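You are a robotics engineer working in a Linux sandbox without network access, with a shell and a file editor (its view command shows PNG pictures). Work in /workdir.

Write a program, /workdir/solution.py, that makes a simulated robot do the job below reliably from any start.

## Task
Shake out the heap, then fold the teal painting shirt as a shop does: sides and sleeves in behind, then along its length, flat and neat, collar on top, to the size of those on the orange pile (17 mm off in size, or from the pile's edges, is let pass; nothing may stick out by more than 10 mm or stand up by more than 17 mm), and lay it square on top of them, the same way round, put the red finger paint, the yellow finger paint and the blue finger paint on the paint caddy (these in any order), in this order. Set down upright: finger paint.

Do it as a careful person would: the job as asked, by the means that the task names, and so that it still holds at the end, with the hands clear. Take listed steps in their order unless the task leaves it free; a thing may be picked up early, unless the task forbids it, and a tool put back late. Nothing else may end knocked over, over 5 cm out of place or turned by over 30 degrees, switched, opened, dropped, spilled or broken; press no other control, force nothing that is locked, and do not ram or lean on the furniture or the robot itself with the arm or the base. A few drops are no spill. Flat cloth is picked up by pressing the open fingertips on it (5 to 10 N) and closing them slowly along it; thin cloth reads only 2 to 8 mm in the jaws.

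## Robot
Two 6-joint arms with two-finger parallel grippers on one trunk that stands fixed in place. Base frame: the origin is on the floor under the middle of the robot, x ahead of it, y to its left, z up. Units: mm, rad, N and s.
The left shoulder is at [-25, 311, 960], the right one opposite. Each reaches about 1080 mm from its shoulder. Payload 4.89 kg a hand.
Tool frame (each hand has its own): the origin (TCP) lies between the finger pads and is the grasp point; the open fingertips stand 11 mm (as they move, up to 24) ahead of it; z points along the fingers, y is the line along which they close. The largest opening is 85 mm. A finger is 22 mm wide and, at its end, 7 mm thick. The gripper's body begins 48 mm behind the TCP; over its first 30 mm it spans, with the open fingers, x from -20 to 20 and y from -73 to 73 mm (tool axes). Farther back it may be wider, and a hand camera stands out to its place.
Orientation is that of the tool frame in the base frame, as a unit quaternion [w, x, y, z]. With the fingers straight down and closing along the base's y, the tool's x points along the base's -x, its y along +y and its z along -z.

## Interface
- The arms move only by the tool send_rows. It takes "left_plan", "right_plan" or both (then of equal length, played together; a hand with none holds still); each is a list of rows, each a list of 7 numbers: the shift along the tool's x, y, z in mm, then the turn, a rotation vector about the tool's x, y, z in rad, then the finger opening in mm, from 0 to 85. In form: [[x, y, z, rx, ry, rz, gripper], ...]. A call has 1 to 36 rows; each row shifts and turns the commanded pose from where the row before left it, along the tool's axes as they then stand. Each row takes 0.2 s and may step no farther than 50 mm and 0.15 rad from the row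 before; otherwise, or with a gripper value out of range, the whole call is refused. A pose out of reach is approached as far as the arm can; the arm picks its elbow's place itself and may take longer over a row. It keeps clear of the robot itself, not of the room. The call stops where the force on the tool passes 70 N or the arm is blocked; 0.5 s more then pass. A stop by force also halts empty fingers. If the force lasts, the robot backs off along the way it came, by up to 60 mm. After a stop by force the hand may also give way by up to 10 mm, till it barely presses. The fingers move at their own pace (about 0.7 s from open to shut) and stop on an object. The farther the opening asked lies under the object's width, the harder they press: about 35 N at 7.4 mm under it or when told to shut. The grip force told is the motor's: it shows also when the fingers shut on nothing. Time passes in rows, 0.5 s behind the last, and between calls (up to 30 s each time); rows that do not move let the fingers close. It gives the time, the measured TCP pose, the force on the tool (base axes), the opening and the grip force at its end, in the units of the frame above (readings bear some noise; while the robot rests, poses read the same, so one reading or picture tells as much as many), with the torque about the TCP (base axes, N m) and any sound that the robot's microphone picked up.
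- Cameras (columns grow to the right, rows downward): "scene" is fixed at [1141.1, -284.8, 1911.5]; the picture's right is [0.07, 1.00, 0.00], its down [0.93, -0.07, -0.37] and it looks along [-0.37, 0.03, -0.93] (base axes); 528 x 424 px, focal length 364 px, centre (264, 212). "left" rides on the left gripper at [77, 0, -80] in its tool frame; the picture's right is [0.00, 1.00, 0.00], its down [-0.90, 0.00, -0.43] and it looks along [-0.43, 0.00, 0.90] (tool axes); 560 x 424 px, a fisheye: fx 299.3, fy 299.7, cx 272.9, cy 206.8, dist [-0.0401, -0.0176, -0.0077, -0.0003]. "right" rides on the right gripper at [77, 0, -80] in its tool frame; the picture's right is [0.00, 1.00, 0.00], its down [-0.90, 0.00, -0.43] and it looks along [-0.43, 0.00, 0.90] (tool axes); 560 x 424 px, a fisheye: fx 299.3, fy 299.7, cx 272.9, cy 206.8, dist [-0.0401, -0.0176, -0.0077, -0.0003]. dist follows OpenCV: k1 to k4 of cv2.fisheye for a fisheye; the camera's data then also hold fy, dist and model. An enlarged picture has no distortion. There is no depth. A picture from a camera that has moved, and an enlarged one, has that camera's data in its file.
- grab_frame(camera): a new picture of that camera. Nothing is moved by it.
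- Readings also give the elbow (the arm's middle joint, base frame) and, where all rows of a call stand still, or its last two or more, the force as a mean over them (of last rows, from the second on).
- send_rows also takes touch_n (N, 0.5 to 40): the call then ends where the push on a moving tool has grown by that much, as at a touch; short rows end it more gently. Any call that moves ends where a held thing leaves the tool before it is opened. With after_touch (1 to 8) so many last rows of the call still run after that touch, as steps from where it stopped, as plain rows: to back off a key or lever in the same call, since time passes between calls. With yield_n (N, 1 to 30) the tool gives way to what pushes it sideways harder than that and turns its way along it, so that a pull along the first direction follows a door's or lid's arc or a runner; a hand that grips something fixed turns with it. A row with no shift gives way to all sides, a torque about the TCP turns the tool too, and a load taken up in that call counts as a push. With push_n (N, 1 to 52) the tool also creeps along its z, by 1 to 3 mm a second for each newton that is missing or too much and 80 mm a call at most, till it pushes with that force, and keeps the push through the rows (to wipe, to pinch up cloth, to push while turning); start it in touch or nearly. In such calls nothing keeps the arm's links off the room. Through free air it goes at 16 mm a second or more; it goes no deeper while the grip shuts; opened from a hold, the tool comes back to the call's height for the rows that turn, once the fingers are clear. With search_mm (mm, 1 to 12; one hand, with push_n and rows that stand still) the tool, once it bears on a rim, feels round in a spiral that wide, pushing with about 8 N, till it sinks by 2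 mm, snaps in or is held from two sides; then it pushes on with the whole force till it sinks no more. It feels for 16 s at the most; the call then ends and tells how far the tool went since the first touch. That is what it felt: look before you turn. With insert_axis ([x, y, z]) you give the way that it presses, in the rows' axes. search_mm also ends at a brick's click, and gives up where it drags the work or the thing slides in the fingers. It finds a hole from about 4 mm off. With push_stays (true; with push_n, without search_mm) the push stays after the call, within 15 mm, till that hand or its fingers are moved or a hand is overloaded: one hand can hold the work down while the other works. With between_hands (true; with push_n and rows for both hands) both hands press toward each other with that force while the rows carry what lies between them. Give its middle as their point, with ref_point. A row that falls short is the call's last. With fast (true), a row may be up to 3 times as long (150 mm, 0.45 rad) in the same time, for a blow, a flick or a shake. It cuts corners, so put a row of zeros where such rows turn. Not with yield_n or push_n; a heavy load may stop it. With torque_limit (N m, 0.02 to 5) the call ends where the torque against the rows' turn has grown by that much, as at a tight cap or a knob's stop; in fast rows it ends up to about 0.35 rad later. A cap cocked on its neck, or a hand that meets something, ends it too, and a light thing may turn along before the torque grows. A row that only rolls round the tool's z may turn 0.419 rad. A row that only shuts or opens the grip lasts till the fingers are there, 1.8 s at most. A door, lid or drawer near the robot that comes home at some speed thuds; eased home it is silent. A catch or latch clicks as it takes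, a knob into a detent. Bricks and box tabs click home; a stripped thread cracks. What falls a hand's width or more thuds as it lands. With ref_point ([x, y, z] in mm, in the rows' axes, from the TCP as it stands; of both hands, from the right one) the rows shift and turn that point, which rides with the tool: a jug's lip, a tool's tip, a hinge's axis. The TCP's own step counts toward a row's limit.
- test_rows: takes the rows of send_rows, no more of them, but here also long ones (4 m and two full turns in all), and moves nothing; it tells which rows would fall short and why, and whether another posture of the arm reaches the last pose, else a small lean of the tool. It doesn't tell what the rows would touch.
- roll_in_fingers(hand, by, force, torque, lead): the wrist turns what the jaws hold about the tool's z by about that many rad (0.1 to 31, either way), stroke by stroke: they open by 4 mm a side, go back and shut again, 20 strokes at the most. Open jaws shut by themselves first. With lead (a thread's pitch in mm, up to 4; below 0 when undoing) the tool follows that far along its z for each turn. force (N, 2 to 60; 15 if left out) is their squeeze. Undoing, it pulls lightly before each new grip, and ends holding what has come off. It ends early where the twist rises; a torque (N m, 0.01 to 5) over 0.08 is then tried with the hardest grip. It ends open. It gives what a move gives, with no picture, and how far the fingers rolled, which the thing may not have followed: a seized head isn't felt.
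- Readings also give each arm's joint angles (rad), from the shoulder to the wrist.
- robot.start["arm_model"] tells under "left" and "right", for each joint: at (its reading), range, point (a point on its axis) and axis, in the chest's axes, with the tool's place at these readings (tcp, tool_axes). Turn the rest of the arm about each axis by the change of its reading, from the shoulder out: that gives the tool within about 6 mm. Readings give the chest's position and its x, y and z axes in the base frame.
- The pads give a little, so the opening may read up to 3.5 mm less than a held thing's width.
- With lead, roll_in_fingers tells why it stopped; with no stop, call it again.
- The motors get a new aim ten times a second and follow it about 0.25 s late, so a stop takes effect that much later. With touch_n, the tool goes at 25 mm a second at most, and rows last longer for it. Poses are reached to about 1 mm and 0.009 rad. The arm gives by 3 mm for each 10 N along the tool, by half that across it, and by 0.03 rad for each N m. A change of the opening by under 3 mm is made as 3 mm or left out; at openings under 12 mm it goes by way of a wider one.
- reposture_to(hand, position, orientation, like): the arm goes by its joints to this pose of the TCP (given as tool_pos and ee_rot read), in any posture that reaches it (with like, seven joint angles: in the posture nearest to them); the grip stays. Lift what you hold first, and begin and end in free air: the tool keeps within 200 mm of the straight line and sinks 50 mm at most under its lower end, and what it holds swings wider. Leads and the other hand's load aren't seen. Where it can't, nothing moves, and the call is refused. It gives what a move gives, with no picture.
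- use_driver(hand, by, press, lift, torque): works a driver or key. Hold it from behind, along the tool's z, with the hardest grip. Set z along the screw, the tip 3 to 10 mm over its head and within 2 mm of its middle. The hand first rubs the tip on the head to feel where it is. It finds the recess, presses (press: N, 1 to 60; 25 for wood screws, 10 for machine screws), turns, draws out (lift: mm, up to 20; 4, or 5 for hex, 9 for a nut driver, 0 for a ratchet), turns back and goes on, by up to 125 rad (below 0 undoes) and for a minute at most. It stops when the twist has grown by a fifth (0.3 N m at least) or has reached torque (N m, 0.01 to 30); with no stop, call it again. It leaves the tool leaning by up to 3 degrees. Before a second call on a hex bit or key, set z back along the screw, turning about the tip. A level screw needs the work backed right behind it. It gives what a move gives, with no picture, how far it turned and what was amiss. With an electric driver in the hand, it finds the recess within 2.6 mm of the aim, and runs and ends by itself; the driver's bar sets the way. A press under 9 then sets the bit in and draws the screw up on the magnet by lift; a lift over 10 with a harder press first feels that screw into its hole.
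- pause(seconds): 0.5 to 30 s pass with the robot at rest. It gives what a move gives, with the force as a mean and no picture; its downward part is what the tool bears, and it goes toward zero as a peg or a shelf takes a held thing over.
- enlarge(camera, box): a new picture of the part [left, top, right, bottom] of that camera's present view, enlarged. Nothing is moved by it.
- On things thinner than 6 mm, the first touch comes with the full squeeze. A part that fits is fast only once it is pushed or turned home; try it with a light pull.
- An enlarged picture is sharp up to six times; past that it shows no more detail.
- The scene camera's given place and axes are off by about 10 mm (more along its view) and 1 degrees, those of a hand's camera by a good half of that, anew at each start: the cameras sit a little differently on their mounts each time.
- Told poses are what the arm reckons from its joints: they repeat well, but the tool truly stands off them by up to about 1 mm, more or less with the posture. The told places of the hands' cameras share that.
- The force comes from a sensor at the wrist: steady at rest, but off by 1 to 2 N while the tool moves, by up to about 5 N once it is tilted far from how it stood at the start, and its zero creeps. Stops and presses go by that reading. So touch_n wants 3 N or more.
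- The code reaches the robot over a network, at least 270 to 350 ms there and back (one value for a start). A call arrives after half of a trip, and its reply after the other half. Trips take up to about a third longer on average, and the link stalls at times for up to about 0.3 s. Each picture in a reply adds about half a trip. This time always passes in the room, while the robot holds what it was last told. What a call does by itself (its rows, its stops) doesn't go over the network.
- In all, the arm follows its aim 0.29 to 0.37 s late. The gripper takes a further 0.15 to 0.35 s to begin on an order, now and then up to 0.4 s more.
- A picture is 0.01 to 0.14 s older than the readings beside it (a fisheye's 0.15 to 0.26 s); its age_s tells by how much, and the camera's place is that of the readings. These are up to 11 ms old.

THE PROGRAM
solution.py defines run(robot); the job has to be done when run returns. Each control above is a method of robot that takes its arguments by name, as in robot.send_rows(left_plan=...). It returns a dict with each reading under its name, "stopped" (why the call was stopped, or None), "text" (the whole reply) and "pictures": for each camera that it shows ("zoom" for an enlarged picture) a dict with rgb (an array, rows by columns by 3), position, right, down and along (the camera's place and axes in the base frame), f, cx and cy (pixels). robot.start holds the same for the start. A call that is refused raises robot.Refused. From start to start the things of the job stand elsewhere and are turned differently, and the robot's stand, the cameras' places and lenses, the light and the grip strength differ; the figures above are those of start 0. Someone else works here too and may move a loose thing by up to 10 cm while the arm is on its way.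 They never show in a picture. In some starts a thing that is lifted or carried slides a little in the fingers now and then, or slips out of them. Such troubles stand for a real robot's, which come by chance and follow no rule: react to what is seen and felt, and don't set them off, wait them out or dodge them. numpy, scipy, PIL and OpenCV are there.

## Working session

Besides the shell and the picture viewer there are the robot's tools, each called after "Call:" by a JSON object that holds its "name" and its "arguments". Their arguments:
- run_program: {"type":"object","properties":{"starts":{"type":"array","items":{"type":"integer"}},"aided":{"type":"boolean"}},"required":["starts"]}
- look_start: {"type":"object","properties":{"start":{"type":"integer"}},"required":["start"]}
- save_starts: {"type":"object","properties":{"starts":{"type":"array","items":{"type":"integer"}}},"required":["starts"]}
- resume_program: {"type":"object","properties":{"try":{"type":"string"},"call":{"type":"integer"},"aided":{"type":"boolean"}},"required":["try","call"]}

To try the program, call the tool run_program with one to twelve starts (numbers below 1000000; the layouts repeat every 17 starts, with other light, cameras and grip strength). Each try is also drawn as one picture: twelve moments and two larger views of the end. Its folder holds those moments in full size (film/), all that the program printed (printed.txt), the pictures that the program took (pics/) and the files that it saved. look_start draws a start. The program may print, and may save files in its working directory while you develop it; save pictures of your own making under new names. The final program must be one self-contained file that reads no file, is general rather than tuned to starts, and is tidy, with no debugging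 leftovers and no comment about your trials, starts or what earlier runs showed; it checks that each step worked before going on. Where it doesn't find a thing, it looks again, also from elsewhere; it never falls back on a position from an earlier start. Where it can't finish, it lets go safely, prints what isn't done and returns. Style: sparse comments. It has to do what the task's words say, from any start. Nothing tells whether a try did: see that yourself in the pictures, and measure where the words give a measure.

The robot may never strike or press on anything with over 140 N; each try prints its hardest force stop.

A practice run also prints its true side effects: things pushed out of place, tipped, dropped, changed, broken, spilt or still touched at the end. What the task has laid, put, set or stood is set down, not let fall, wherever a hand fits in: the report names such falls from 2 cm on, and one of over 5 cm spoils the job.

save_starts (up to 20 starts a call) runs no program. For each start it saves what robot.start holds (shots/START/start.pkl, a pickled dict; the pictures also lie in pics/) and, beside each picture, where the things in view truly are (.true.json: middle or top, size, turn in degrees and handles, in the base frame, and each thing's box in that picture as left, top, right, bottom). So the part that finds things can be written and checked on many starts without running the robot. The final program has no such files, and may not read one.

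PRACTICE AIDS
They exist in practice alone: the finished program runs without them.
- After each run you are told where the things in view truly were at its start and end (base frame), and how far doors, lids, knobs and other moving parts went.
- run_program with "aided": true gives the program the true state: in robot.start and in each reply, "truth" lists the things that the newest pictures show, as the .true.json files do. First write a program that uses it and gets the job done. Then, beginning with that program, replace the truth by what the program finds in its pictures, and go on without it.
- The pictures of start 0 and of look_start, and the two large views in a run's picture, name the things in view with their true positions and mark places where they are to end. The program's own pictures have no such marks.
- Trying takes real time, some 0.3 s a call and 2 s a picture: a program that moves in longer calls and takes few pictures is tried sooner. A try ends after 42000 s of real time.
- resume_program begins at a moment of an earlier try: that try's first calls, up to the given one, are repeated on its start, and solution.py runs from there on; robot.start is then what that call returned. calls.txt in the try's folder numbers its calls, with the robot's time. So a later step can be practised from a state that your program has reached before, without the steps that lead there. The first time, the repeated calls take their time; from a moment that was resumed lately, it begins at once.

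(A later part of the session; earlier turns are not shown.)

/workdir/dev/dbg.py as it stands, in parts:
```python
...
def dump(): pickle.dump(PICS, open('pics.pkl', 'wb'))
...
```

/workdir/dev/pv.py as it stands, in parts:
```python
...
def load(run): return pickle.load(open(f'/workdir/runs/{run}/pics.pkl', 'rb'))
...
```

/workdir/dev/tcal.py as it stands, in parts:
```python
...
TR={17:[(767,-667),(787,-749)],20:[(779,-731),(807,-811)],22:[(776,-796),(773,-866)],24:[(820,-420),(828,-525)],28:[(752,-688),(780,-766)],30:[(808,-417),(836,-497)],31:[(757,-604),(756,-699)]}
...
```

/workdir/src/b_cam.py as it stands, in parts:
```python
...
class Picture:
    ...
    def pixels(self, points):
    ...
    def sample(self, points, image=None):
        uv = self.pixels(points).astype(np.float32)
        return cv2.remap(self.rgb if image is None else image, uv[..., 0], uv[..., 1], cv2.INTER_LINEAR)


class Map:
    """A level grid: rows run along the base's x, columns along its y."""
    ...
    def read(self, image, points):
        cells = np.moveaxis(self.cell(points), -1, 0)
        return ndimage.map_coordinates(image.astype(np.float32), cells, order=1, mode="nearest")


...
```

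```bash
cd /workdir && cat dev/e14.py; echo ------; cat dev/e11.py; echo ------; cat dev/dbg.py; echo -----; cat dev/dry.py; echo ----; cat dev/hook.py; cat dev/mk.sh
```

```text
def pinch_strip(s, inset, opening):
    mask, grid = s.look_at_shirt(); centre = grid.place(middle(mask))
    sides = [side_of(mask, grid, centre, heading(sign * np.pi / 2), -150, 150) for sign in (1, -1)]
    u = unit(sides[0][1] - sides[1][1]); v = np.cross(u, UP)
    centre += (((outline(mask, grid) - centre) @ u).max() - 231) * u
    a, b = crossing(mask, grid, centre, v)
    s.pinch_both([a + (inset + 3) * v, b - inset * v], azimuth(u) + rad([-90, 90]), opening, 4.8, TABLE)
    return u
def shots(s, tag, c, half=170, hands=False):
    TAG[0] = tag; s.rig.close_up(s.overview, np.array([c + half * np.array([x, y, z]) for x in (-.5, .5) for y in (-1, 1) for z in (-.7, .7)]))
    if hands: [s.rig.picture(h) for h in HANDS]
class Bar:
    def __init__(b, hands, az):
        b.hands = hands; T = rz(az); held = {h: (p + 20 * R[:, 2], R) for h, (p, R) in hands.rig.told.items()}
        b.middle = np.mean([P for P, _ in held.values()], 0); b.local = {h: (T.T @ (P - b.middle), T.T @ R) for h, (P, R) in held.items()}
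        b.start = np.array([*b.middle, az, 0, 0, 0, 0])
    def pose(b, key, hand):
        az, pitch, splay, wider = key[3:7]; T = rz(az) @ turn([0, -pitch, 0]); P, R = b.local[hand]
        R = T @ turn([-splay * SIDE[hand], 0, 0]) @ R
        return key[:3] + rz(az) @ (P + [0, SIDE[hand] * wider / 2, 0]) - 20 * R[:, 2], R
    def carry(b, keys, calm=1):
        rows = [a + (c - a) * u for a, c in zip(keys, keys[1:]) for u in np.arange(1, c[-1] + 1) / c[-1]]
        rows = np.array([keys[0]] * (calm - 1) + rows + [keys[-1]] * (calm - 1)); paths = b.hands.paths()
        for path in paths:
            for i in range(len(rows) - calm + 1): path.add(*b.pose(rows[i:i + calm].mean(0), path.hand))
        return paths
INSET, OPENING, SPLAY, WIDER = 34, 54, 0.0, 3
def run(robot):
    s = restore(robot); rig = s.rig
    try:
        stereo(s, 'strip3d', np.array([s.edge + 110, s.right - 210, 750]), 'right', 330); s.clear_view()
        az = azimuth(pinch_strip(s, INSET, OPENING)); bar = Bar(s.hands, az); m = bar.middle; u = heading(s.facing)
        def key(p, az, rows, pitch=0.0): return np.array([*p, az, pitch, SPLAY, WIDER, rows])
        def over(x, height, rows, pitch): return key(s.pile + x * u + (8 + height) * UP, s.facing, rows, pitch)
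        pitch, ahead = next((p, x) for x in range(112, 0, -4) for p in (0.3, 0.5, 0.7, 0.9, 1.1, 1.3) if min(spare(h, *bar.pose(over(x, 228, 0, p), h)) for h in HANDS) > 2)
        log('pitch', pitch, ahead)
        keys = [bar.start, key(m + [0, 10, 60], az, 2), key(m + [0, 40, 220], az, 5), key(m + [40, 150, 300], 0.4, 9, 0.15), over(ahead - 15, 250, 9, pitch), over(ahead, 228, 2, pitch)]
        s.go(*(p.wait(2) for p in bar.carry(keys, 4))); shots(s, 'hang', s.pile + 118 * u + 130 * UP)
        end = -112 + 0.84 * (OPENING / 2 - 7)
        keys = [keys[-1], over(ahead - 8, 205, 1, pitch), over(-10, 110, 6, max(0.7, pitch)), over(end + 23, 40, 4, 1.0), over(end, 14, 3, 1.0)]
        s.go(*bar.carry(keys)); s.release(s.hands.paths(), 20, -34 * u + 18 * UP)
        TAG[0] = 'end'; s.look(s.pile, 200)
        stereo(s, 'packet3d', s.pile + 30 * UP)
    except Trouble as e: log('TROUBLE', e); TAG[0] = 'trouble'; rig.picture('scene')
    finally: dump()
------
STEPS = 'survey hang_by_cuff take_free_cuff shake_and_spread turn_over fold_sides fold_onto_pile'.split()
traced(Shirt, *STEPS, 'find_free_cuff')
_hold = Hands.check_hold
def _ch(self, hands=HANDS):
    if TAG[0] in STEPS[3:] and self.rig.told['left'][0][2] > 950: self.rig.picture('scene')
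    _hold(self, hands)
Hands.check_hold = _ch
def run(robot):
    rig = Rig(robot); s = Shirt(rig)
    try:
        s.survey(); log('edge', s.edge, 'right', round(s.right), 'pile', I(s.pile), round(np.degrees(s.facing), 1))
        k = [0, 1, 2, 3, 4, 5, 6, 7, 8, 10, 11, 14, 9, 12, 13, 15, 16].index(layout_of(robot))
        s.comb = [25, 0][k // 3 % 2]; s.fold_inset = [20, 28, 36][k % 3]; s.fold_opening = [50, 58][k % 2]; s.arc = bool([0, 1, 1, 0][k % 4] ^ (k // 4 % 2))
        log('variant', k, 'comb', s.comb, 'fold', s.fold_opening, s.fold_inset, 'arc', s.arc)
        for name in STEPS[1:]: getattr(s, name)()
        TAG[0] = 'end'; s.look(s.pile, 200)
        side_view(s)
    except Trouble as e: log('TROUBLE', e); TAG[0] = 'trouble'; rig.picture('scene')
    finally: dump()
------
import time, pickle
def log(*a):
    with open('log.txt', 'a') as f: print(*a, file=f)
def I(v): return [int(round(x)) for x in v]
def shirt_of(reply):
    for t in reply.get('truth', []):
        if 'teal' in t['name']: return t
PICS = []; TAG = ['']
_call = Rig.call
def _logged(s, name, **k):
    t = time.time(); o = _call(s, name, **k); l = s.reading; s.n = getattr(s, 'n', 0) + 1
    T = shirt_of(o); extra = ''
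    if T:
        if T['own_corners'] != getattr(s, 'truth', {}).get('own_corners'): extra = ' T' + ''.join(str(I(c)) for c in T['own_corners'] + [T['neck']]).replace(' ', '') + f" {T['lies_open']} {T['top_z']:.0f}"
        s.truth = T
    for cam, d in (o.get('pictures') or {}).items():
        PICS.append(dict(tag=TAG[0], n=s.n, cam='scene' if cam == 'zoom' else cam, zoom=cam == 'zoom', data=d, truth=o.get('truth'), mounts=s.mounts, told=dict(s.told), edge=getattr(s, 'edge', None)))
    if name not in ('grab_frame', 'enlarge') or extra:
        log(f"{s.n} {name[:4]} r{time.time()-t:.0f} t={o.get('time')} {(o.get('stopped') or '')[:70]}" + ''.join(
        f"|{h[0]}{I(l[h+'_tool_pos'])}F{I(l[h+'_force'])}o{l[h+'_opening']}".replace(' ', '') for h in HANDS if h + '_plan' in k or k.get('hand') == h) + extra)
    return o
Rig.call = _logged
_play = Rig.play
def _checked(rig, *paths, **k):
    n = max(len(p.rows) for p in paths); P = {h: [rig.told[h]] * n for h in HANDS}
    for p in paths:
        P[p.hand] = [r[:2] for r in p.wait(n - len(p.rows)).rows]
        m, i = min((spare(p.hand, r[0], r[1]), i) for i, r in enumerate(p.rows)); q, left = joints(p.hand, *p.rows[i][:2])
        if m < 1: log('   SPARE', TAG[0], p.hand, i, '/', len(p.rows), round(m), I(p.rows[i][0]), q.round(2), round(left))
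    g, i = min((elbow_room(a, b), i) for i, (a, b) in enumerate(zip(P['left'], P['right'])))
    if g < 0: log('   SPARE gap', TAG[0], round(g), i, '/', n, I(P['left'][i][0]), I(P['right'][i][0]))
    ok = _play(rig, *paths, **k)
    if not ok: log('   SHORT', TAG[0], [I(p.p) for p in paths])
    return ok
Rig.play = _checked
def traced(cls, *names):
    for name in names:
        def f(self, *a, _f=getattr(cls, name), _n=name, **k):
            old = TAG[0]; TAG[0] = _n; log('==', _n)
            try: r = _f(self, *a, **k)
            finally: TAG[0] = old
            if r is not None: log('  ->', _n, *([np.round(x, 1).tolist() if isinstance(x, (np.ndarray, float)) else x for x in r] if isinstance(r, (tuple, list)) else [r]))
            return r
        setattr(cls, name, f)
_hover = Hands.hover
def _hov(self, spots, z, opening):
    log('  spots', *[(h, I(P), 'az', round(np.degrees(azimuth(R[:, 1])) - 90), 'tilt', round(np.degrees(np.arccos(-R[2, 2] * .99999)))) for h, (P, R) in spots.items()]); return _hover(self, spots, z, opening)
Hands.hover = _hov
def dump(): pickle.dump(PICS, open('pics.pkl', 'wb'))
HEAPS = {0: [737, 237], 1: [866, 495], 2: [747, 443], 3: [861, 192], 4: [735, 435], 5: [789, 138], 6: [748, 143], 7: [791, 491], 8: [802, 238], 9: [815, 247], 10: [850, 389], 11: [817, 239], 12: [799, 245], 13: [854, 490], 14: [787, 341], 15: [824, 398], 16: [788, 496]}
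def layout_of(robot):
    T = shirt_of(robot.start)
    return min(HEAPS, key=lambda k: np.hypot(*np.subtract(HEAPS[k], T['centre'][:2]))) if T else globals().get('LAYOUT', 0)
def side_view(s):
    rig = s.rig; h = 'right'; best = None
    for az in (90, 80, 70, 60, 50):
        R = aim(s.facing + rad(az), rad(78), rad(90)); p = viewing(s.pile + 35 * UP, R, 250, (-0.3, 0, 0.954))
        if spare(h, p, R) > 5 and spare(h, p + 120 * UP, R) > 5 and s.hands.headroom(p, R) > 0: break
    else: return
    s.go(rig.path(h).to(p + 120 * UP, R, 85).to(p).wait(2)); rig.picture(h)
def stereo(s, tag, c, h='left', d=230):
    old = TAG[0]; TAG[0] = tag; rig = s.rig; az = outward(h, c)
    for off, tilt in ((0, 25), (0, 5), (35, 28), (-35, 28)):
        R = aim(az + rad(off), rad(tilt)); p = viewing(c, R, d, (-0.2, 0, 0.98))
        if spare(h, p, R) > 3: s.go(rig.path(h).to(p, R, 85).wait(2)); rig.picture(h)
    TAG[0] = old
-----
"""Dry run of solution.py against a fake robot that follows the rows, with made-up shirt masks."""
import sys, pickle, json, os, numpy as np
from scipy.spatial.transform import Rotation as Ro
src = open('/workdir/solution.py').read()
class Fake:
    class Refused(Exception): pass
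    def __init__(f, s):
        f.start = pickle.load(open(f'/workdir/shots/{s}/start.pkl', 'rb')); f.st = dict(f.start); f.t = 0; f.st.pop('pictures')
        f.things = json.load(open(f'/workdir/shots/{s}/pics/000_scene.true.json'))['things']; f.st['stopped'] = None
    def send_rows(f, fast=False, touch_n=None, **k):
        for h in ('left', 'right'):
            if h + '_plan' not in k: continue
            w, x, y, z = f.st[h + '_ee_rot']; R = Ro.from_quat([x, y, z, w]); p = np.array(f.st[h + '_tool_pos']); rows = k[h + '_plan']; assert len(rows) <= 36
            for i, r in enumerate(rows):
                if np.linalg.norm(r[:3]) > 50 * (3 if fast else 1) or np.linalg.norm(r[3:6]) > .15 * (3 if fast else 1): print('TOO LONG', h, i, np.round(r, 2), 't', f.t)
                p = p + R.apply(r[:3]); R = R * Ro.from_rotvec(r[3:6])
            x, y, z, w = R.as_quat(); f.st[h + '_ee_rot'] = [w, x, y, z]; f.st[h + '_tool_pos'] = list(p); f.st[h + '_opening'] = max(5.4, rows[-1][6]); f.st[h + '_force'] = [0, 0, 9 * (p[2] < 770)]
        f.t += .2 * len(rows) + 1.2; f.st['time'] = round(f.t, 1); return dict(f.st)
    def grab_frame(f, camera): return dict(f.st, pictures={camera: f.start['pictures'][camera]})
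    def enlarge(f, camera, box): return dict(f.st, pictures={'zoom': f.start['pictures'][camera]})
    def pause(f, seconds): return dict(f.st)
os.makedirs('/tmp/dry', exist_ok=True); os.chdir('/tmp/dry')
for s in (range(17) if sys.argv[1] == 'all' else map(int, sys.argv[1].split(','))):
    open('log.txt', 'w').close(); g = {}; exec(src, g); F = Fake(s); g['F'] = F; g['LAYOUT'] = s; exec(open('/workdir/dev/hook.py').read(), g); g['run'](F)
    print('#', s, 't', round(F.t), ''.join('\n' + l[:170].rstrip() for l in open('log.txt') if len(sys.argv) > 2 or any(w in l for w in ('SPARE', 'SHORT', 'TROUBLE'))))
----
calibrate = lambda *a: None
dump = lambda: None
_fe = find_edge
find_edge = lambda p, y: 591 if _fe(p, y) < 615 else 641
_fp = footprint
footprint = lambda pics, grid: _fp(pics[:1], grid)
_cuff = Shirt.find_free_cuff
_az = rad([-135, -90, -45, 15][LAYOUT % 4])
hanging_ends = lambda *a: np.array([HOOK + [8, 0, -480] + 65 * heading(_az), HOOK + [8, 0, -500] - 40 * heading(_az)])
_look = Shirt.look_at_shirt
def _fake(s):
    grid = Map([s.edge + 190, s.right - 190], [260, 330], 744); x, y = grid.points[..., 0] - s.edge, grid.points[..., 1]
    if TAG[0] == 'turn_over': yc = max(s.right - 185, -375); m = (x > 35) & (x < 330) & (abs(y - yc) < 165)
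    elif TAG[0] == 'fold_sides': yc = max(s.right - 180, -330 + 0.9 * (s.edge - 590)); m = (x > 35 + 0.6 * abs(abs(y - yc) - 55)) & (x < 335) & (abs(y - yc) < 162)
    else: top = s.lefty + 46; m = (x > 22) & (x < 196) & (y < top) & (y > top - 435)
    if TAG[0] == 'fold_sides' and s.rig.opening('left') < 10: m = (x > 60) & (x < 210) & (y < s.right + 60) & (y > s.right - 400)
    return m, grid
Shirt.look_at_shirt = _fake
_rel = Shirt.release
def _r(s, paths, *a): s.lefty = paths[0].p[1] + 20 * paths[0].R[1, 2]; _rel(s, paths, *a)
Shirt.release = _r
#!/bin/bash
cd /workdir; cat src/[a-y]_*.py dev/dbg.py "$@" > solution.py; python3 -c "compile(open('solution.py').read(),'s','exec')"
```

View /workdir/start0/pics/000_scene.png

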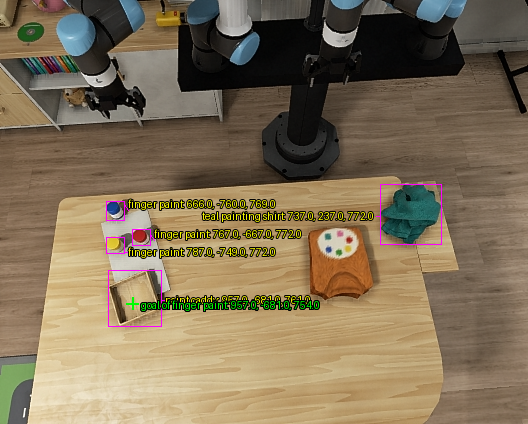

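```bash
cd /workdir && python3 - <<'E'
import json
for s in range(17):
    T=json.load(open(f'shots/{s}/pics/000_scene.true.json'))['things']
    if s in (0,5):
        for t in T:
            if 'paint' in t['name'] and 'shirt' not in t['name']: print({k:v for k,v in t.items()})
    print(s, ' '.join(f"{t['name'].split()[-1] if 'finger' not in t['name'] else t['name'][:1]}{[round(x) for x in t.get('centre',t.get('top'))]}{'t%d'%t['turn_deg'] if 'turn_deg' in t else ''}".replace(' ','') for t in T if 'shirt' not in t['name']))
E
```

```text
{'name': 'finger paint', 'centre': [767.0, -667.0, 772.0], 'size': [42.0, 42.0, 52.0], 'yaw': -73.0, 'tilt': 0, 'foot_top_z': [746.0, 798.0], 'box': [132, 229, 150, 245]}
{'name': 'paint caddy', 'centre': [957.0, -681.0, 761.0], 'size': [130.0, 125.0, 30.0], 'yaw': 20.0, 'tilt': 0, 'foot_top_z': [746.0, 776.0], 'box': [108, 270, 161, 326]}
{'name': 'finger paint', 'centre': [787.0, -749.0, 772.0], 'size': [42.0, 42.0, 52.0], 'yaw': -73.0, 'tilt': 0, 'foot_top_z': [746.0, 798.0], 'box': [106, 237, 124, 253]}
{'name': 'finger paint', 'centre': [666.0, -760.0, 769.0], 'size': [42.0, 42.0, 52.0], 'yaw': -111.0, 'tilt': 14, 'foot_top_z': [737.0, 802.0], 'box': [106, 201, 124, 220]}
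0 f[767,-667,772] caddy[957,-681,761] f[787,-749,772] f[666,-760,769]
1 f[833,-443,772] caddy[1002,-512,761] f[825,-535,772] f[757,-474,772]
2 f[770,-502,772] caddy[947,-587,761] f[768,-584,772] f[692,-531,772] board[803,-550,743]
3 f[779,-731,772] caddy[933,-715,761] f[807,-811,772] f[726,-816,772]
4 f[741,-501,772] caddy[944,-533,760] f[744,-585,772] f[673,-548,772] board[785,-539,743]
{'name': 'finger paint', 'centre': [776.0, -796.0, 772.0], 'size': [42.0, 42.0, 52.0], 'yaw': -80.0, 'tilt': 0, 'foot_top_z': [746.0, 798.0], 'box': [151, 289, 169, 304]}
{'name': 'paint caddy', 'centre': [929.0, -868.0, 761.0], 'size': [130.0, 125.0, 30.0], 'yaw': -69.0, 'tilt': 0, 'foot_top_z': [746.0, 776.0], 'box': [125, 326, 188, 391]}
{'name': 'finger paint', 'centre': [773.0, -866.0, 772.0], 'size': [42.0, 42.0, 52.0], 'yaw': -163.0, 'tilt': 0, 'foot_top_z': [746.0, 798.0], 'box': [128, 299, 147, 314]}
{'name': 'finger paint', 'centre': [595.0, -793.0, 759.0], 'size': [42.0, 42.0, 52.0], 'yaw': 88.0, 'tilt': 88, 'foot_top_z': [729.0, 790.0], 'box': [133, 234, 150, 254]}
5 f[776,-796,772] caddy[929,-868,761] f[773,-866,772] f[595,-793,759]
6 f[736,-816,772] caddy[917,-851,761] f[746,-899,772] f[643,-857,772]
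7 f[820,-420,772] caddy[992,-460,761] f[828,-525,772] f[718,-490,772] board[861,-464,743]
8 f[736,-733,772] caddy[873,-754,761] f[725,-792,772] f[649,-728,772]
9 f[768,-658,772] caddy[871,-707,761] f[748,-755,772] f[679,-714,772]
10 f[819,-537,772] caddy[911,-600,761] f[786,-614,772] f[699,-552,772]
11 f[752,-688,772] caddy[954,-719,761] f[780,-766,772] f[606,-757,760]
12 f[727,-703,772] caddy[907,-658,761] f[742,-774,772] f[672,-764,772]
13 f[808,-417,772] caddy[1007,-501,759] f[836,-497,772] f[758,-482,772] board[861,-441,743]
14 f[757,-604,772] caddy[925,-622,761] f[756,-699,772] f[683,-666,772]
15 f[788,-582,772] caddy[913,-561,761] f[819,-640,772] f[744,-651,772]
16 f[869,-434,772] caddy[958,-512,761] f[826,-516,772] f[751,-435,772] board[881,-489,743]
```

```bash
cd /workdir && python3 - <<'E'
import pickle, numpy as np, cv2
ims=[]
for s in (17,22,28):
    P=pickle.load(open(f'runs/005_start{s}/pics.pkl','rb'))
    print(s,[(type(p).__name__, [x if isinstance(x,str) else type(x).__name__ for x in p]) for p in P][:30])
E
cat dev/pv.py dev/tcal.py; python3 - <<'E'
import json
for s in (0,5,11):
    print([t for t in json.load(open(f'/workdir/shots/{s}/pics/000_scene.true.json')).items() if t[0]!='things'])
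    print([t for t in json.load(open(f'/workdir/shots/{s}/pics/000_scene.true.json'))['things'] if 'shirt' not in t['name']])
E
```

```text
17 [('tuple', ['scene', 'dict']), ('tuple', ['zC', 'dict']), ('tuple', ['zpile', 'dict']), ('tuple', ['zheap', 'dict']), ('tuple', ['zpots', 'dict']), ('tuple', ['right', 'dict']), ('tuple', ['left', 'dict']), ('tuple', ['right', 'dict']), ('tuple', ['left', 'dict']), ('tuple', ['right', 'dict']), ('tuple', ['left', 'dict']), ('tuple', ['rpots', 'dict']), ('tuple', ['rpots', 'dict'])]
22 [('tuple', ['scene', 'dict']), ('tuple', ['zC', 'dict']), ('tuple', ['zpile', 'dict']), ('tuple', ['zheap', 'dict']), ('tuple', ['zpots', 'dict']), ('tuple', ['right', 'dict']), ('tuple', ['left', 'dict']), ('tuple', ['right', 'dict']), ('tuple', ['left', 'dict']), ('tuple', ['right', 'dict']), ('tuple', ['left', 'dict']), ('tuple', ['rpots', 'dict']), ('tuple', ['rpots', 'dict'])]
28 [('tuple', ['scene', 'dict']), ('tuple', ['zC', 'dict']), ('tuple', ['zpile', 'dict']), ('tuple', ['zheap', 'dict']), ('tuple', ['zpots', 'dict']), ('tuple', ['right', 'dict']), ('tuple', ['left', 'dict']), ('tuple', ['right', 'dict']), ('tuple', ['left', 'dict']), ('tuple', ['right', 'dict']), ('tuple', ['left', 'dict']), ('tuple', ['rpots', 'dict']), ('tuple', ['rpots', 'dict'])]
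"""Helpers to look at the pictures of dev runs."""
import pickle, sys, numpy as np, glob
from PIL import Image, ImageDraw
exec(''.join(open(f).read() for f in sorted(glob.glob('/workdir/src/[a-d]_*.py'))))
def load(run): return pickle.load(open(f'/workdir/runs/{run}/pics.pkl', 'rb'))
def pic(e): return Picture(e['data'], e['cam'], e['mounts'])
def teal(e):
    for t in e['truth'] or []:
        if 'teal' in t['name']: return t
def top(e, centre, half, z=744, step=1.0):
    g = Map(centre, half, z, step); return pic(e).sample(g.points)[::-1, ::-1].copy(), g
def px(g, p):
    c = g.cell(p); return (g.shape[1] - 1 - c[..., 1], g.shape[0] - 1 - c[..., 0])
def label(a, t):
    i = Image.fromarray(a) if isinstance(a, np.ndarray) else a; d = ImageDraw.Draw(i); d.rectangle([0, 0, 6 * len(t) + 4, 11], fill=0); d.text((2, 0), t, fill=(255, 255, 0)); return i
def mont(ims, cols, out, scale=1.0):
    w = max(i.width for i in ims); h = max(i.height for i in ims); M = Image.new('RGB', (w * cols, h * -(-len(ims) // cols)))
    for k, i in enumerate(ims): M.paste(i, (k % cols * w, k // cols * h))
    M.resize((int(M.width * scale), int(M.height * scale)), Image.LANCZOS).save(out)
def runs(n): return sorted((d.split('/')[-1] for d in glob.glob(f'/workdir/runs/{n:03d}_*')), key=lambda s: int(s.split('start')[1].split('_')[0]))
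import pickle,time,sys
exec(open('src/a_geom.py').read()); exec(open('src/b_cam.py').read())
np.set_printoptions(precision=1,suppress=True)
TR={17:[(767,-667),(787,-749)],20:[(779,-731),(807,-811)],22:[(776,-796),(773,-866)],24:[(820,-420),(828,-525)],28:[(752,-688),(780,-766)],30:[(808,-417),(836,-497)],31:[(757,-604),(756,-699)]}
def load(s,cal=True):
    raw=pickle.load(open(f'runs/005_start{s}/pics.pkl','rb'))
    m={n:np.zeros(6) for n in('scene','left','right')}
    P=[Picture(d,'right' if n in('right','rpots') else 'left' if n=='left' else 'scene',m) for n,d in raw]
    if cal:
        g=Map([880,TR[s][0][1]+430],[340,700],740,2.0); t=time.time()
        n=calibrate(P[1:],m,g); print(s,n,round(time.time()-t,1),*[f'{k}:{v[:3]}{np.degrees(v[3:])}' for k,v in m.items()])
    return P,m
if __name__=='__main__':
  for s in TR:
    P,m=load(s)
    out=[]
    for p in (P[4],P[-2],P[-1]):
        g=Map(TR[s][1],60,798,.5); h,sa,v=hsv(p.sample(g.points))
        b=blobs(opened((h>42)&(h<62)&(sa>.55),4))
        if not b: continue
        d=ndimage.distance_transform_edt(b[0]); 
        c=np.argwhere(d>d.max()-1.5).mean(0); out.append(np.r_[g.place(c)[:2]-TR[s][1],d.max()])
    print('    yellow lid err',*out)
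    if s==22:
        g=Map([880,TR[s][0][1]+430],[340,700],740,2.0)
        ims=[np.clip(grain(p,g)[0]*1500+128,0,255).astype(np.uint8) for p in (P[1],P[5],P[7],P[8])]
        cv2.imwrite('pics/a.png',np.vstack([np.hstack(ims[:2]),np.hstack(ims[2:])]))
[('time_s', 0.0)]
[{'name': 'finger paint', 'centre': [767.0, -667.0, 772.0], 'size': [42.0, 42.0, 52.0], 'yaw': -73.0, 'tilt': 0, 'foot_top_z': [746.0, 798.0], 'box': [132, 229, 150, 245]}, {'name': 'paint caddy', 'centre': [957.0, -681.0, 761.0], 'size': [130.0, 125.0, 30.0], 'yaw': 20.0, 'tilt': 0, 'foot_top_z': [746.0, 776.0], 'box': [108, 270, 161, 326]}, {'name': 'finger paint', 'centre': [787.0, -749.0, 772.0], 'size': [42.0, 42.0, 52.0], 'yaw': -73.0, 'tilt': 0, 'foot_top_z': [746.0, 798.0], 'box': [106, 237, 124, 253]}, {'name': 'finger paint', 'centre': [666.0, -760.0, 769.0], 'size': [42.0, 42.0, 52.0], 'yaw': -111.0, 'tilt': 14, 'foot_top_z': [737.0, 802.0], 'box': [106, 201, 124, 220]}]
[('time_s', 0.0)]
[{'name': 'finger paint', 'centre': [776.0, -796.0, 772.0], 'size': [42.0, 42.0, 52.0], 'yaw': -80.0, 'tilt': 0, 'foot_top_z': [746.0, 798.0], 'box': [151, 289, 169, 304]}, {'name': 'paint caddy', 'centre': [929.0, -868.0, 761.0], 'size': [130.0, 125.0, 30.0], 'yaw': -69.0, 'tilt': 0, 'foot_top_z': [746.0, 776.0], 'box': [125, 326, 188, 391]}, {'name': 'finger paint', 'centre': [773.0, -866.0, 772.0], 'size': [42.0, 42.0, 52.0], 'yaw': -163.0, 'tilt': 0, 'foot_top_z': [746.0, 798.0], 'box': [128, 299, 147, 314]}, {'name': 'finger paint', 'centre': [595.0, -793.0, 759.0], 'size': [42.0, 42.0, 52.0], 'yaw': 88.0, 'tilt': 88, 'foot_top_z': [729.0, 790.0], 'box': [133, 234, 150, 254]}]
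[('time_s', 0.0)]
[{'name': 'finger paint', 'centre': [752.0, -688.0, 772.0], 'size': [42.0, 42.0, 52.0], 'yaw': -82.0, 'tilt': 0, 'foot_top_z': [746.0, 798.0], 'box': [163, 123, 177, 140]}, {'name': 'paint caddy', 'centre': [954.0, -719.0, 761.0], 'size': [130.0, 125.0, 30.0], 'yaw': -12.0, 'tilt': 4, 'foot_top_z': [740.0, 781.0], 'box': [93, 130, 139, 175]}, {'name': 'finger paint', 'centre': [780.0, -766.0, 772.0], 'size': [42.0, 42.0, 52.0], 'yaw': 47.0, 'tilt': 0, 'foot_top_z': [746.0, 798.0], 'box': [147, 110, 161, 128]}, {'name': 'finger paint', 'centre': [606.0, -757.0, 760.0], 'size': [42.0, 42.0, 52.0], 'yaw': -91.0, 'tilt': 87, 'foot_top_z': [729.0, 791.0], 'box': [190, 94, 207, 110]}]
```

```bash
cd /workdir && python3 - <<'E'
import pickle, numpy as np, cv2
rows=[]
for s in (17,22,28):
    P=pickle.load(open(f'runs/005_start{s}/pics.pkl','rb'))
    ims=[d['rgb'] for n,d in P if n in('zpots','rpots')]
    print([i.shape for i in ims])
    rows.append(np.hstack([cv2.resize(i,(530,410)) for i in ims]))
cv2.imwrite('pics/st.png',np.vstack(rows)[...,::-1])
E
```

```text
[(424, 528, 3), (424, 560, 3), (424, 560, 3)]
[(424, 528, 3), (424, 560, 3), (424, 560, 3)]
[(424, 528, 3), (424, 560, 3), (424, 560, 3)]
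```

View /workdir/pics/st.png

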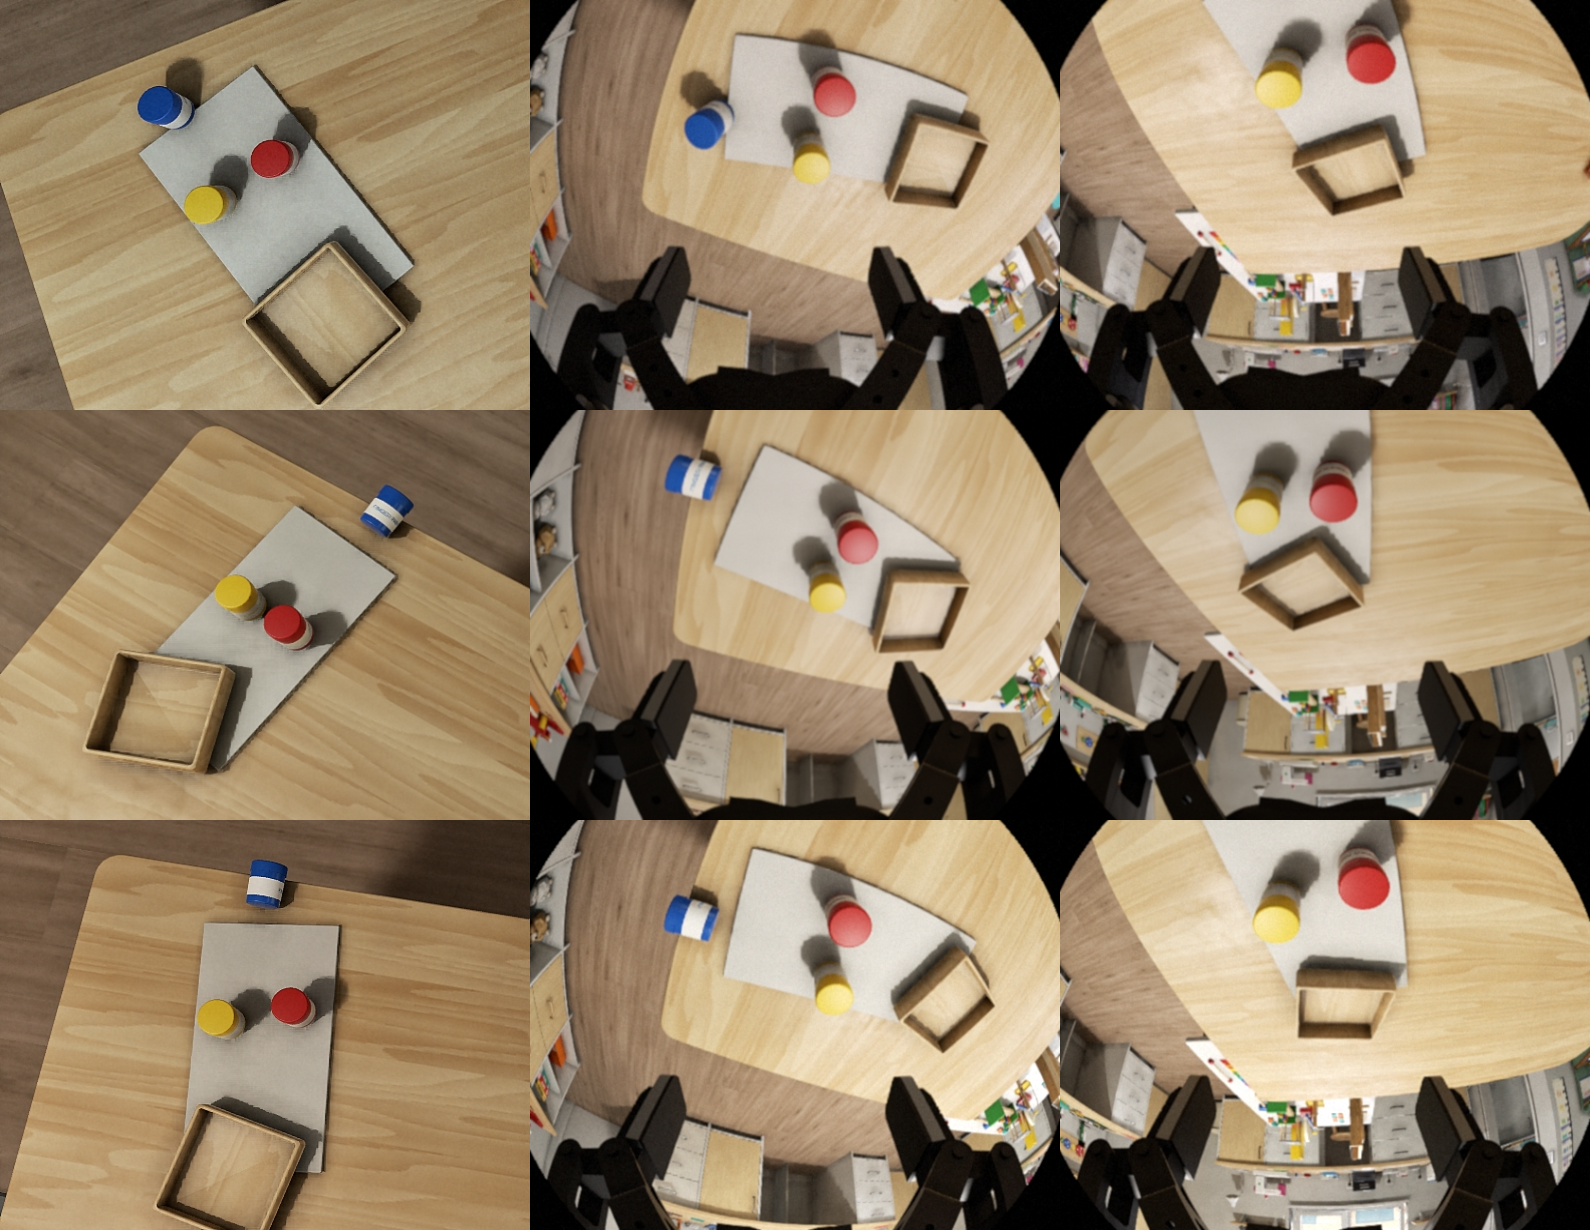

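```bash
cd /workdir && cat > /tmp/a.py <<'E'
import pickle,json
exec(open('dev/tcal.py').read().split("if __name__")[0])
for s in range(17):
    d=pickle.load(open(f'shots/{s}/start.pkl','rb'))['pictures']['scene']; print(s,np.round(d['position']),round(d['f']),end=' | ')
print()
C={}
for s in TR: C[s]=load(s)
pickle.dump({s:([ (p.data,p.camera) for p in P],m) for s,(P,m) in C.items()},open('/tmp/cal005.pkl','wb'))
ims=[]
for s,c in ((22,(595,-793)),(28,(606,-757))):
    P,m=C[s]
    for p in (P[4],P[-2]):
        g=Map(c,45,765,.25); ims.append(p.sample(g.points))
r2=[]
for s,c in ((17,(767,-667)),(22,(773,-866)),(24,(820,-420)),(20,(726,-816))):
    P,m=C[s]; p=P[4]; u=p.pixels([*c,772]).astype(int); r2.append(cv2.resize(p.rgb[u[1]-45:u[1]+45,u[0]-45:u[0]+45],(360,360),interpolation=cv2.INTER_CUBIC))
cv2.imwrite('pics/st.png',np.vstack([np.hstack(ims),np.hstack(r2)])[...,::-1])
E
python3 /tmp/a.py
```

```text
0 [1141. -285. 1912.] 364 | 1 [ 979. -145. 1972.] 351 | 2 [1072. -298. 1940.] 376 | 3 [ 843. -213. 2054.] 376 | 4 [ 790.  237. 1942.] 335 | 5 [ 994. -554. 1964.] 391 | 6 [1035. -356. 1968.] 365 | 7 [ 846.  107. 1959.] 371 | 8 [ 849. -205. 2028.] 365 | 9 [ 727. -129. 1974.] 355 | 10 [1119. -190. 1904.] 397 | 11 [ 874.  121. 1926.] 375 | 12 [ 966. -412. 1934.] 400 | 13 [1060.  243. 1926.] 362 | 14 [ 563.    2. 1970.] 301 | 15 [ 840. -174. 1975.] 395 | 16 [ 717.  360. 1906.] 321 | 
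17 {'scene': 303, 'left': 206, 'right': 403} 4.4 scene:[-3.7 -5.9  7.3][-0.2  0.9  0.3] left:[-0.7  2.   2.6][-0.2  0.  -0.6] right:[ 3.5  1.7 -9.3][-0.2  0.4 -0.1]
20 {'scene': 334, 'left': 228, 'right': 467} 4.2 scene:[ 9.1 10.5  3.1][-0.2 -0.2  0.7] left:[-2.1 -1.  -7.6][-0.1  0.4  0.2] right:[ 1.2  1.9 -4.4][ 0.3 -0.5  0.2]
22 {'scene': 361, 'left': 196, 'right': 584} 5.0 scene:[ 3.6 -6.1  0.3][ 0.5 -0.8  0.3] left:[ 1.2 -6.  -6.7][-0.2 -0.2  0. ] right:[-0.4  2.4  1.7][ 0.2 -0.7 -0.2]
24 {'scene': 364, 'left': 203, 'right': 489} 4.1 scene:[ 16.4  -4.4 -14.8][-0.3  0.6  1.4] left:[-6.5  5.4 -8. ][-0.7  0.3  0.4] right:[ 1.8 -1.1 -4.1][0.3 0.2 0.7]
28 {'scene': 358, 'left': 231, 'right': 492} 4.4 scene:[-9.3 -3.6 14.6][ 0.1  0.8 -0.1] left:[5.9 3.9 2.9][-0.4 -0.1 -0.6] right:[0.6 1.5 6.3][ 0.4  0.2 -0.2]
30 {'scene': 440, 'left': 294, 'right': 637} 4.6 scene:[ 2.8 -0.7  1.3][ 0.4 -0.6 -0.2] left:[ -3.2  -3.3 -12.3][-0.3  0.2  0.6] right:[-3.7 -1.8 -2.6][0.1 0.3 0.1]
31 {'scene': 351, 'left': 211, 'right': 517} 4.1 scene:[ -6.5 -12.7   9.3][-0.3 -1.1  0.1] left:[-2.6 -1.3  6.2][0.1 0.4 0.3] right:[ 0.3  1.  13.1][-0.2  0.4 -0.2]
```

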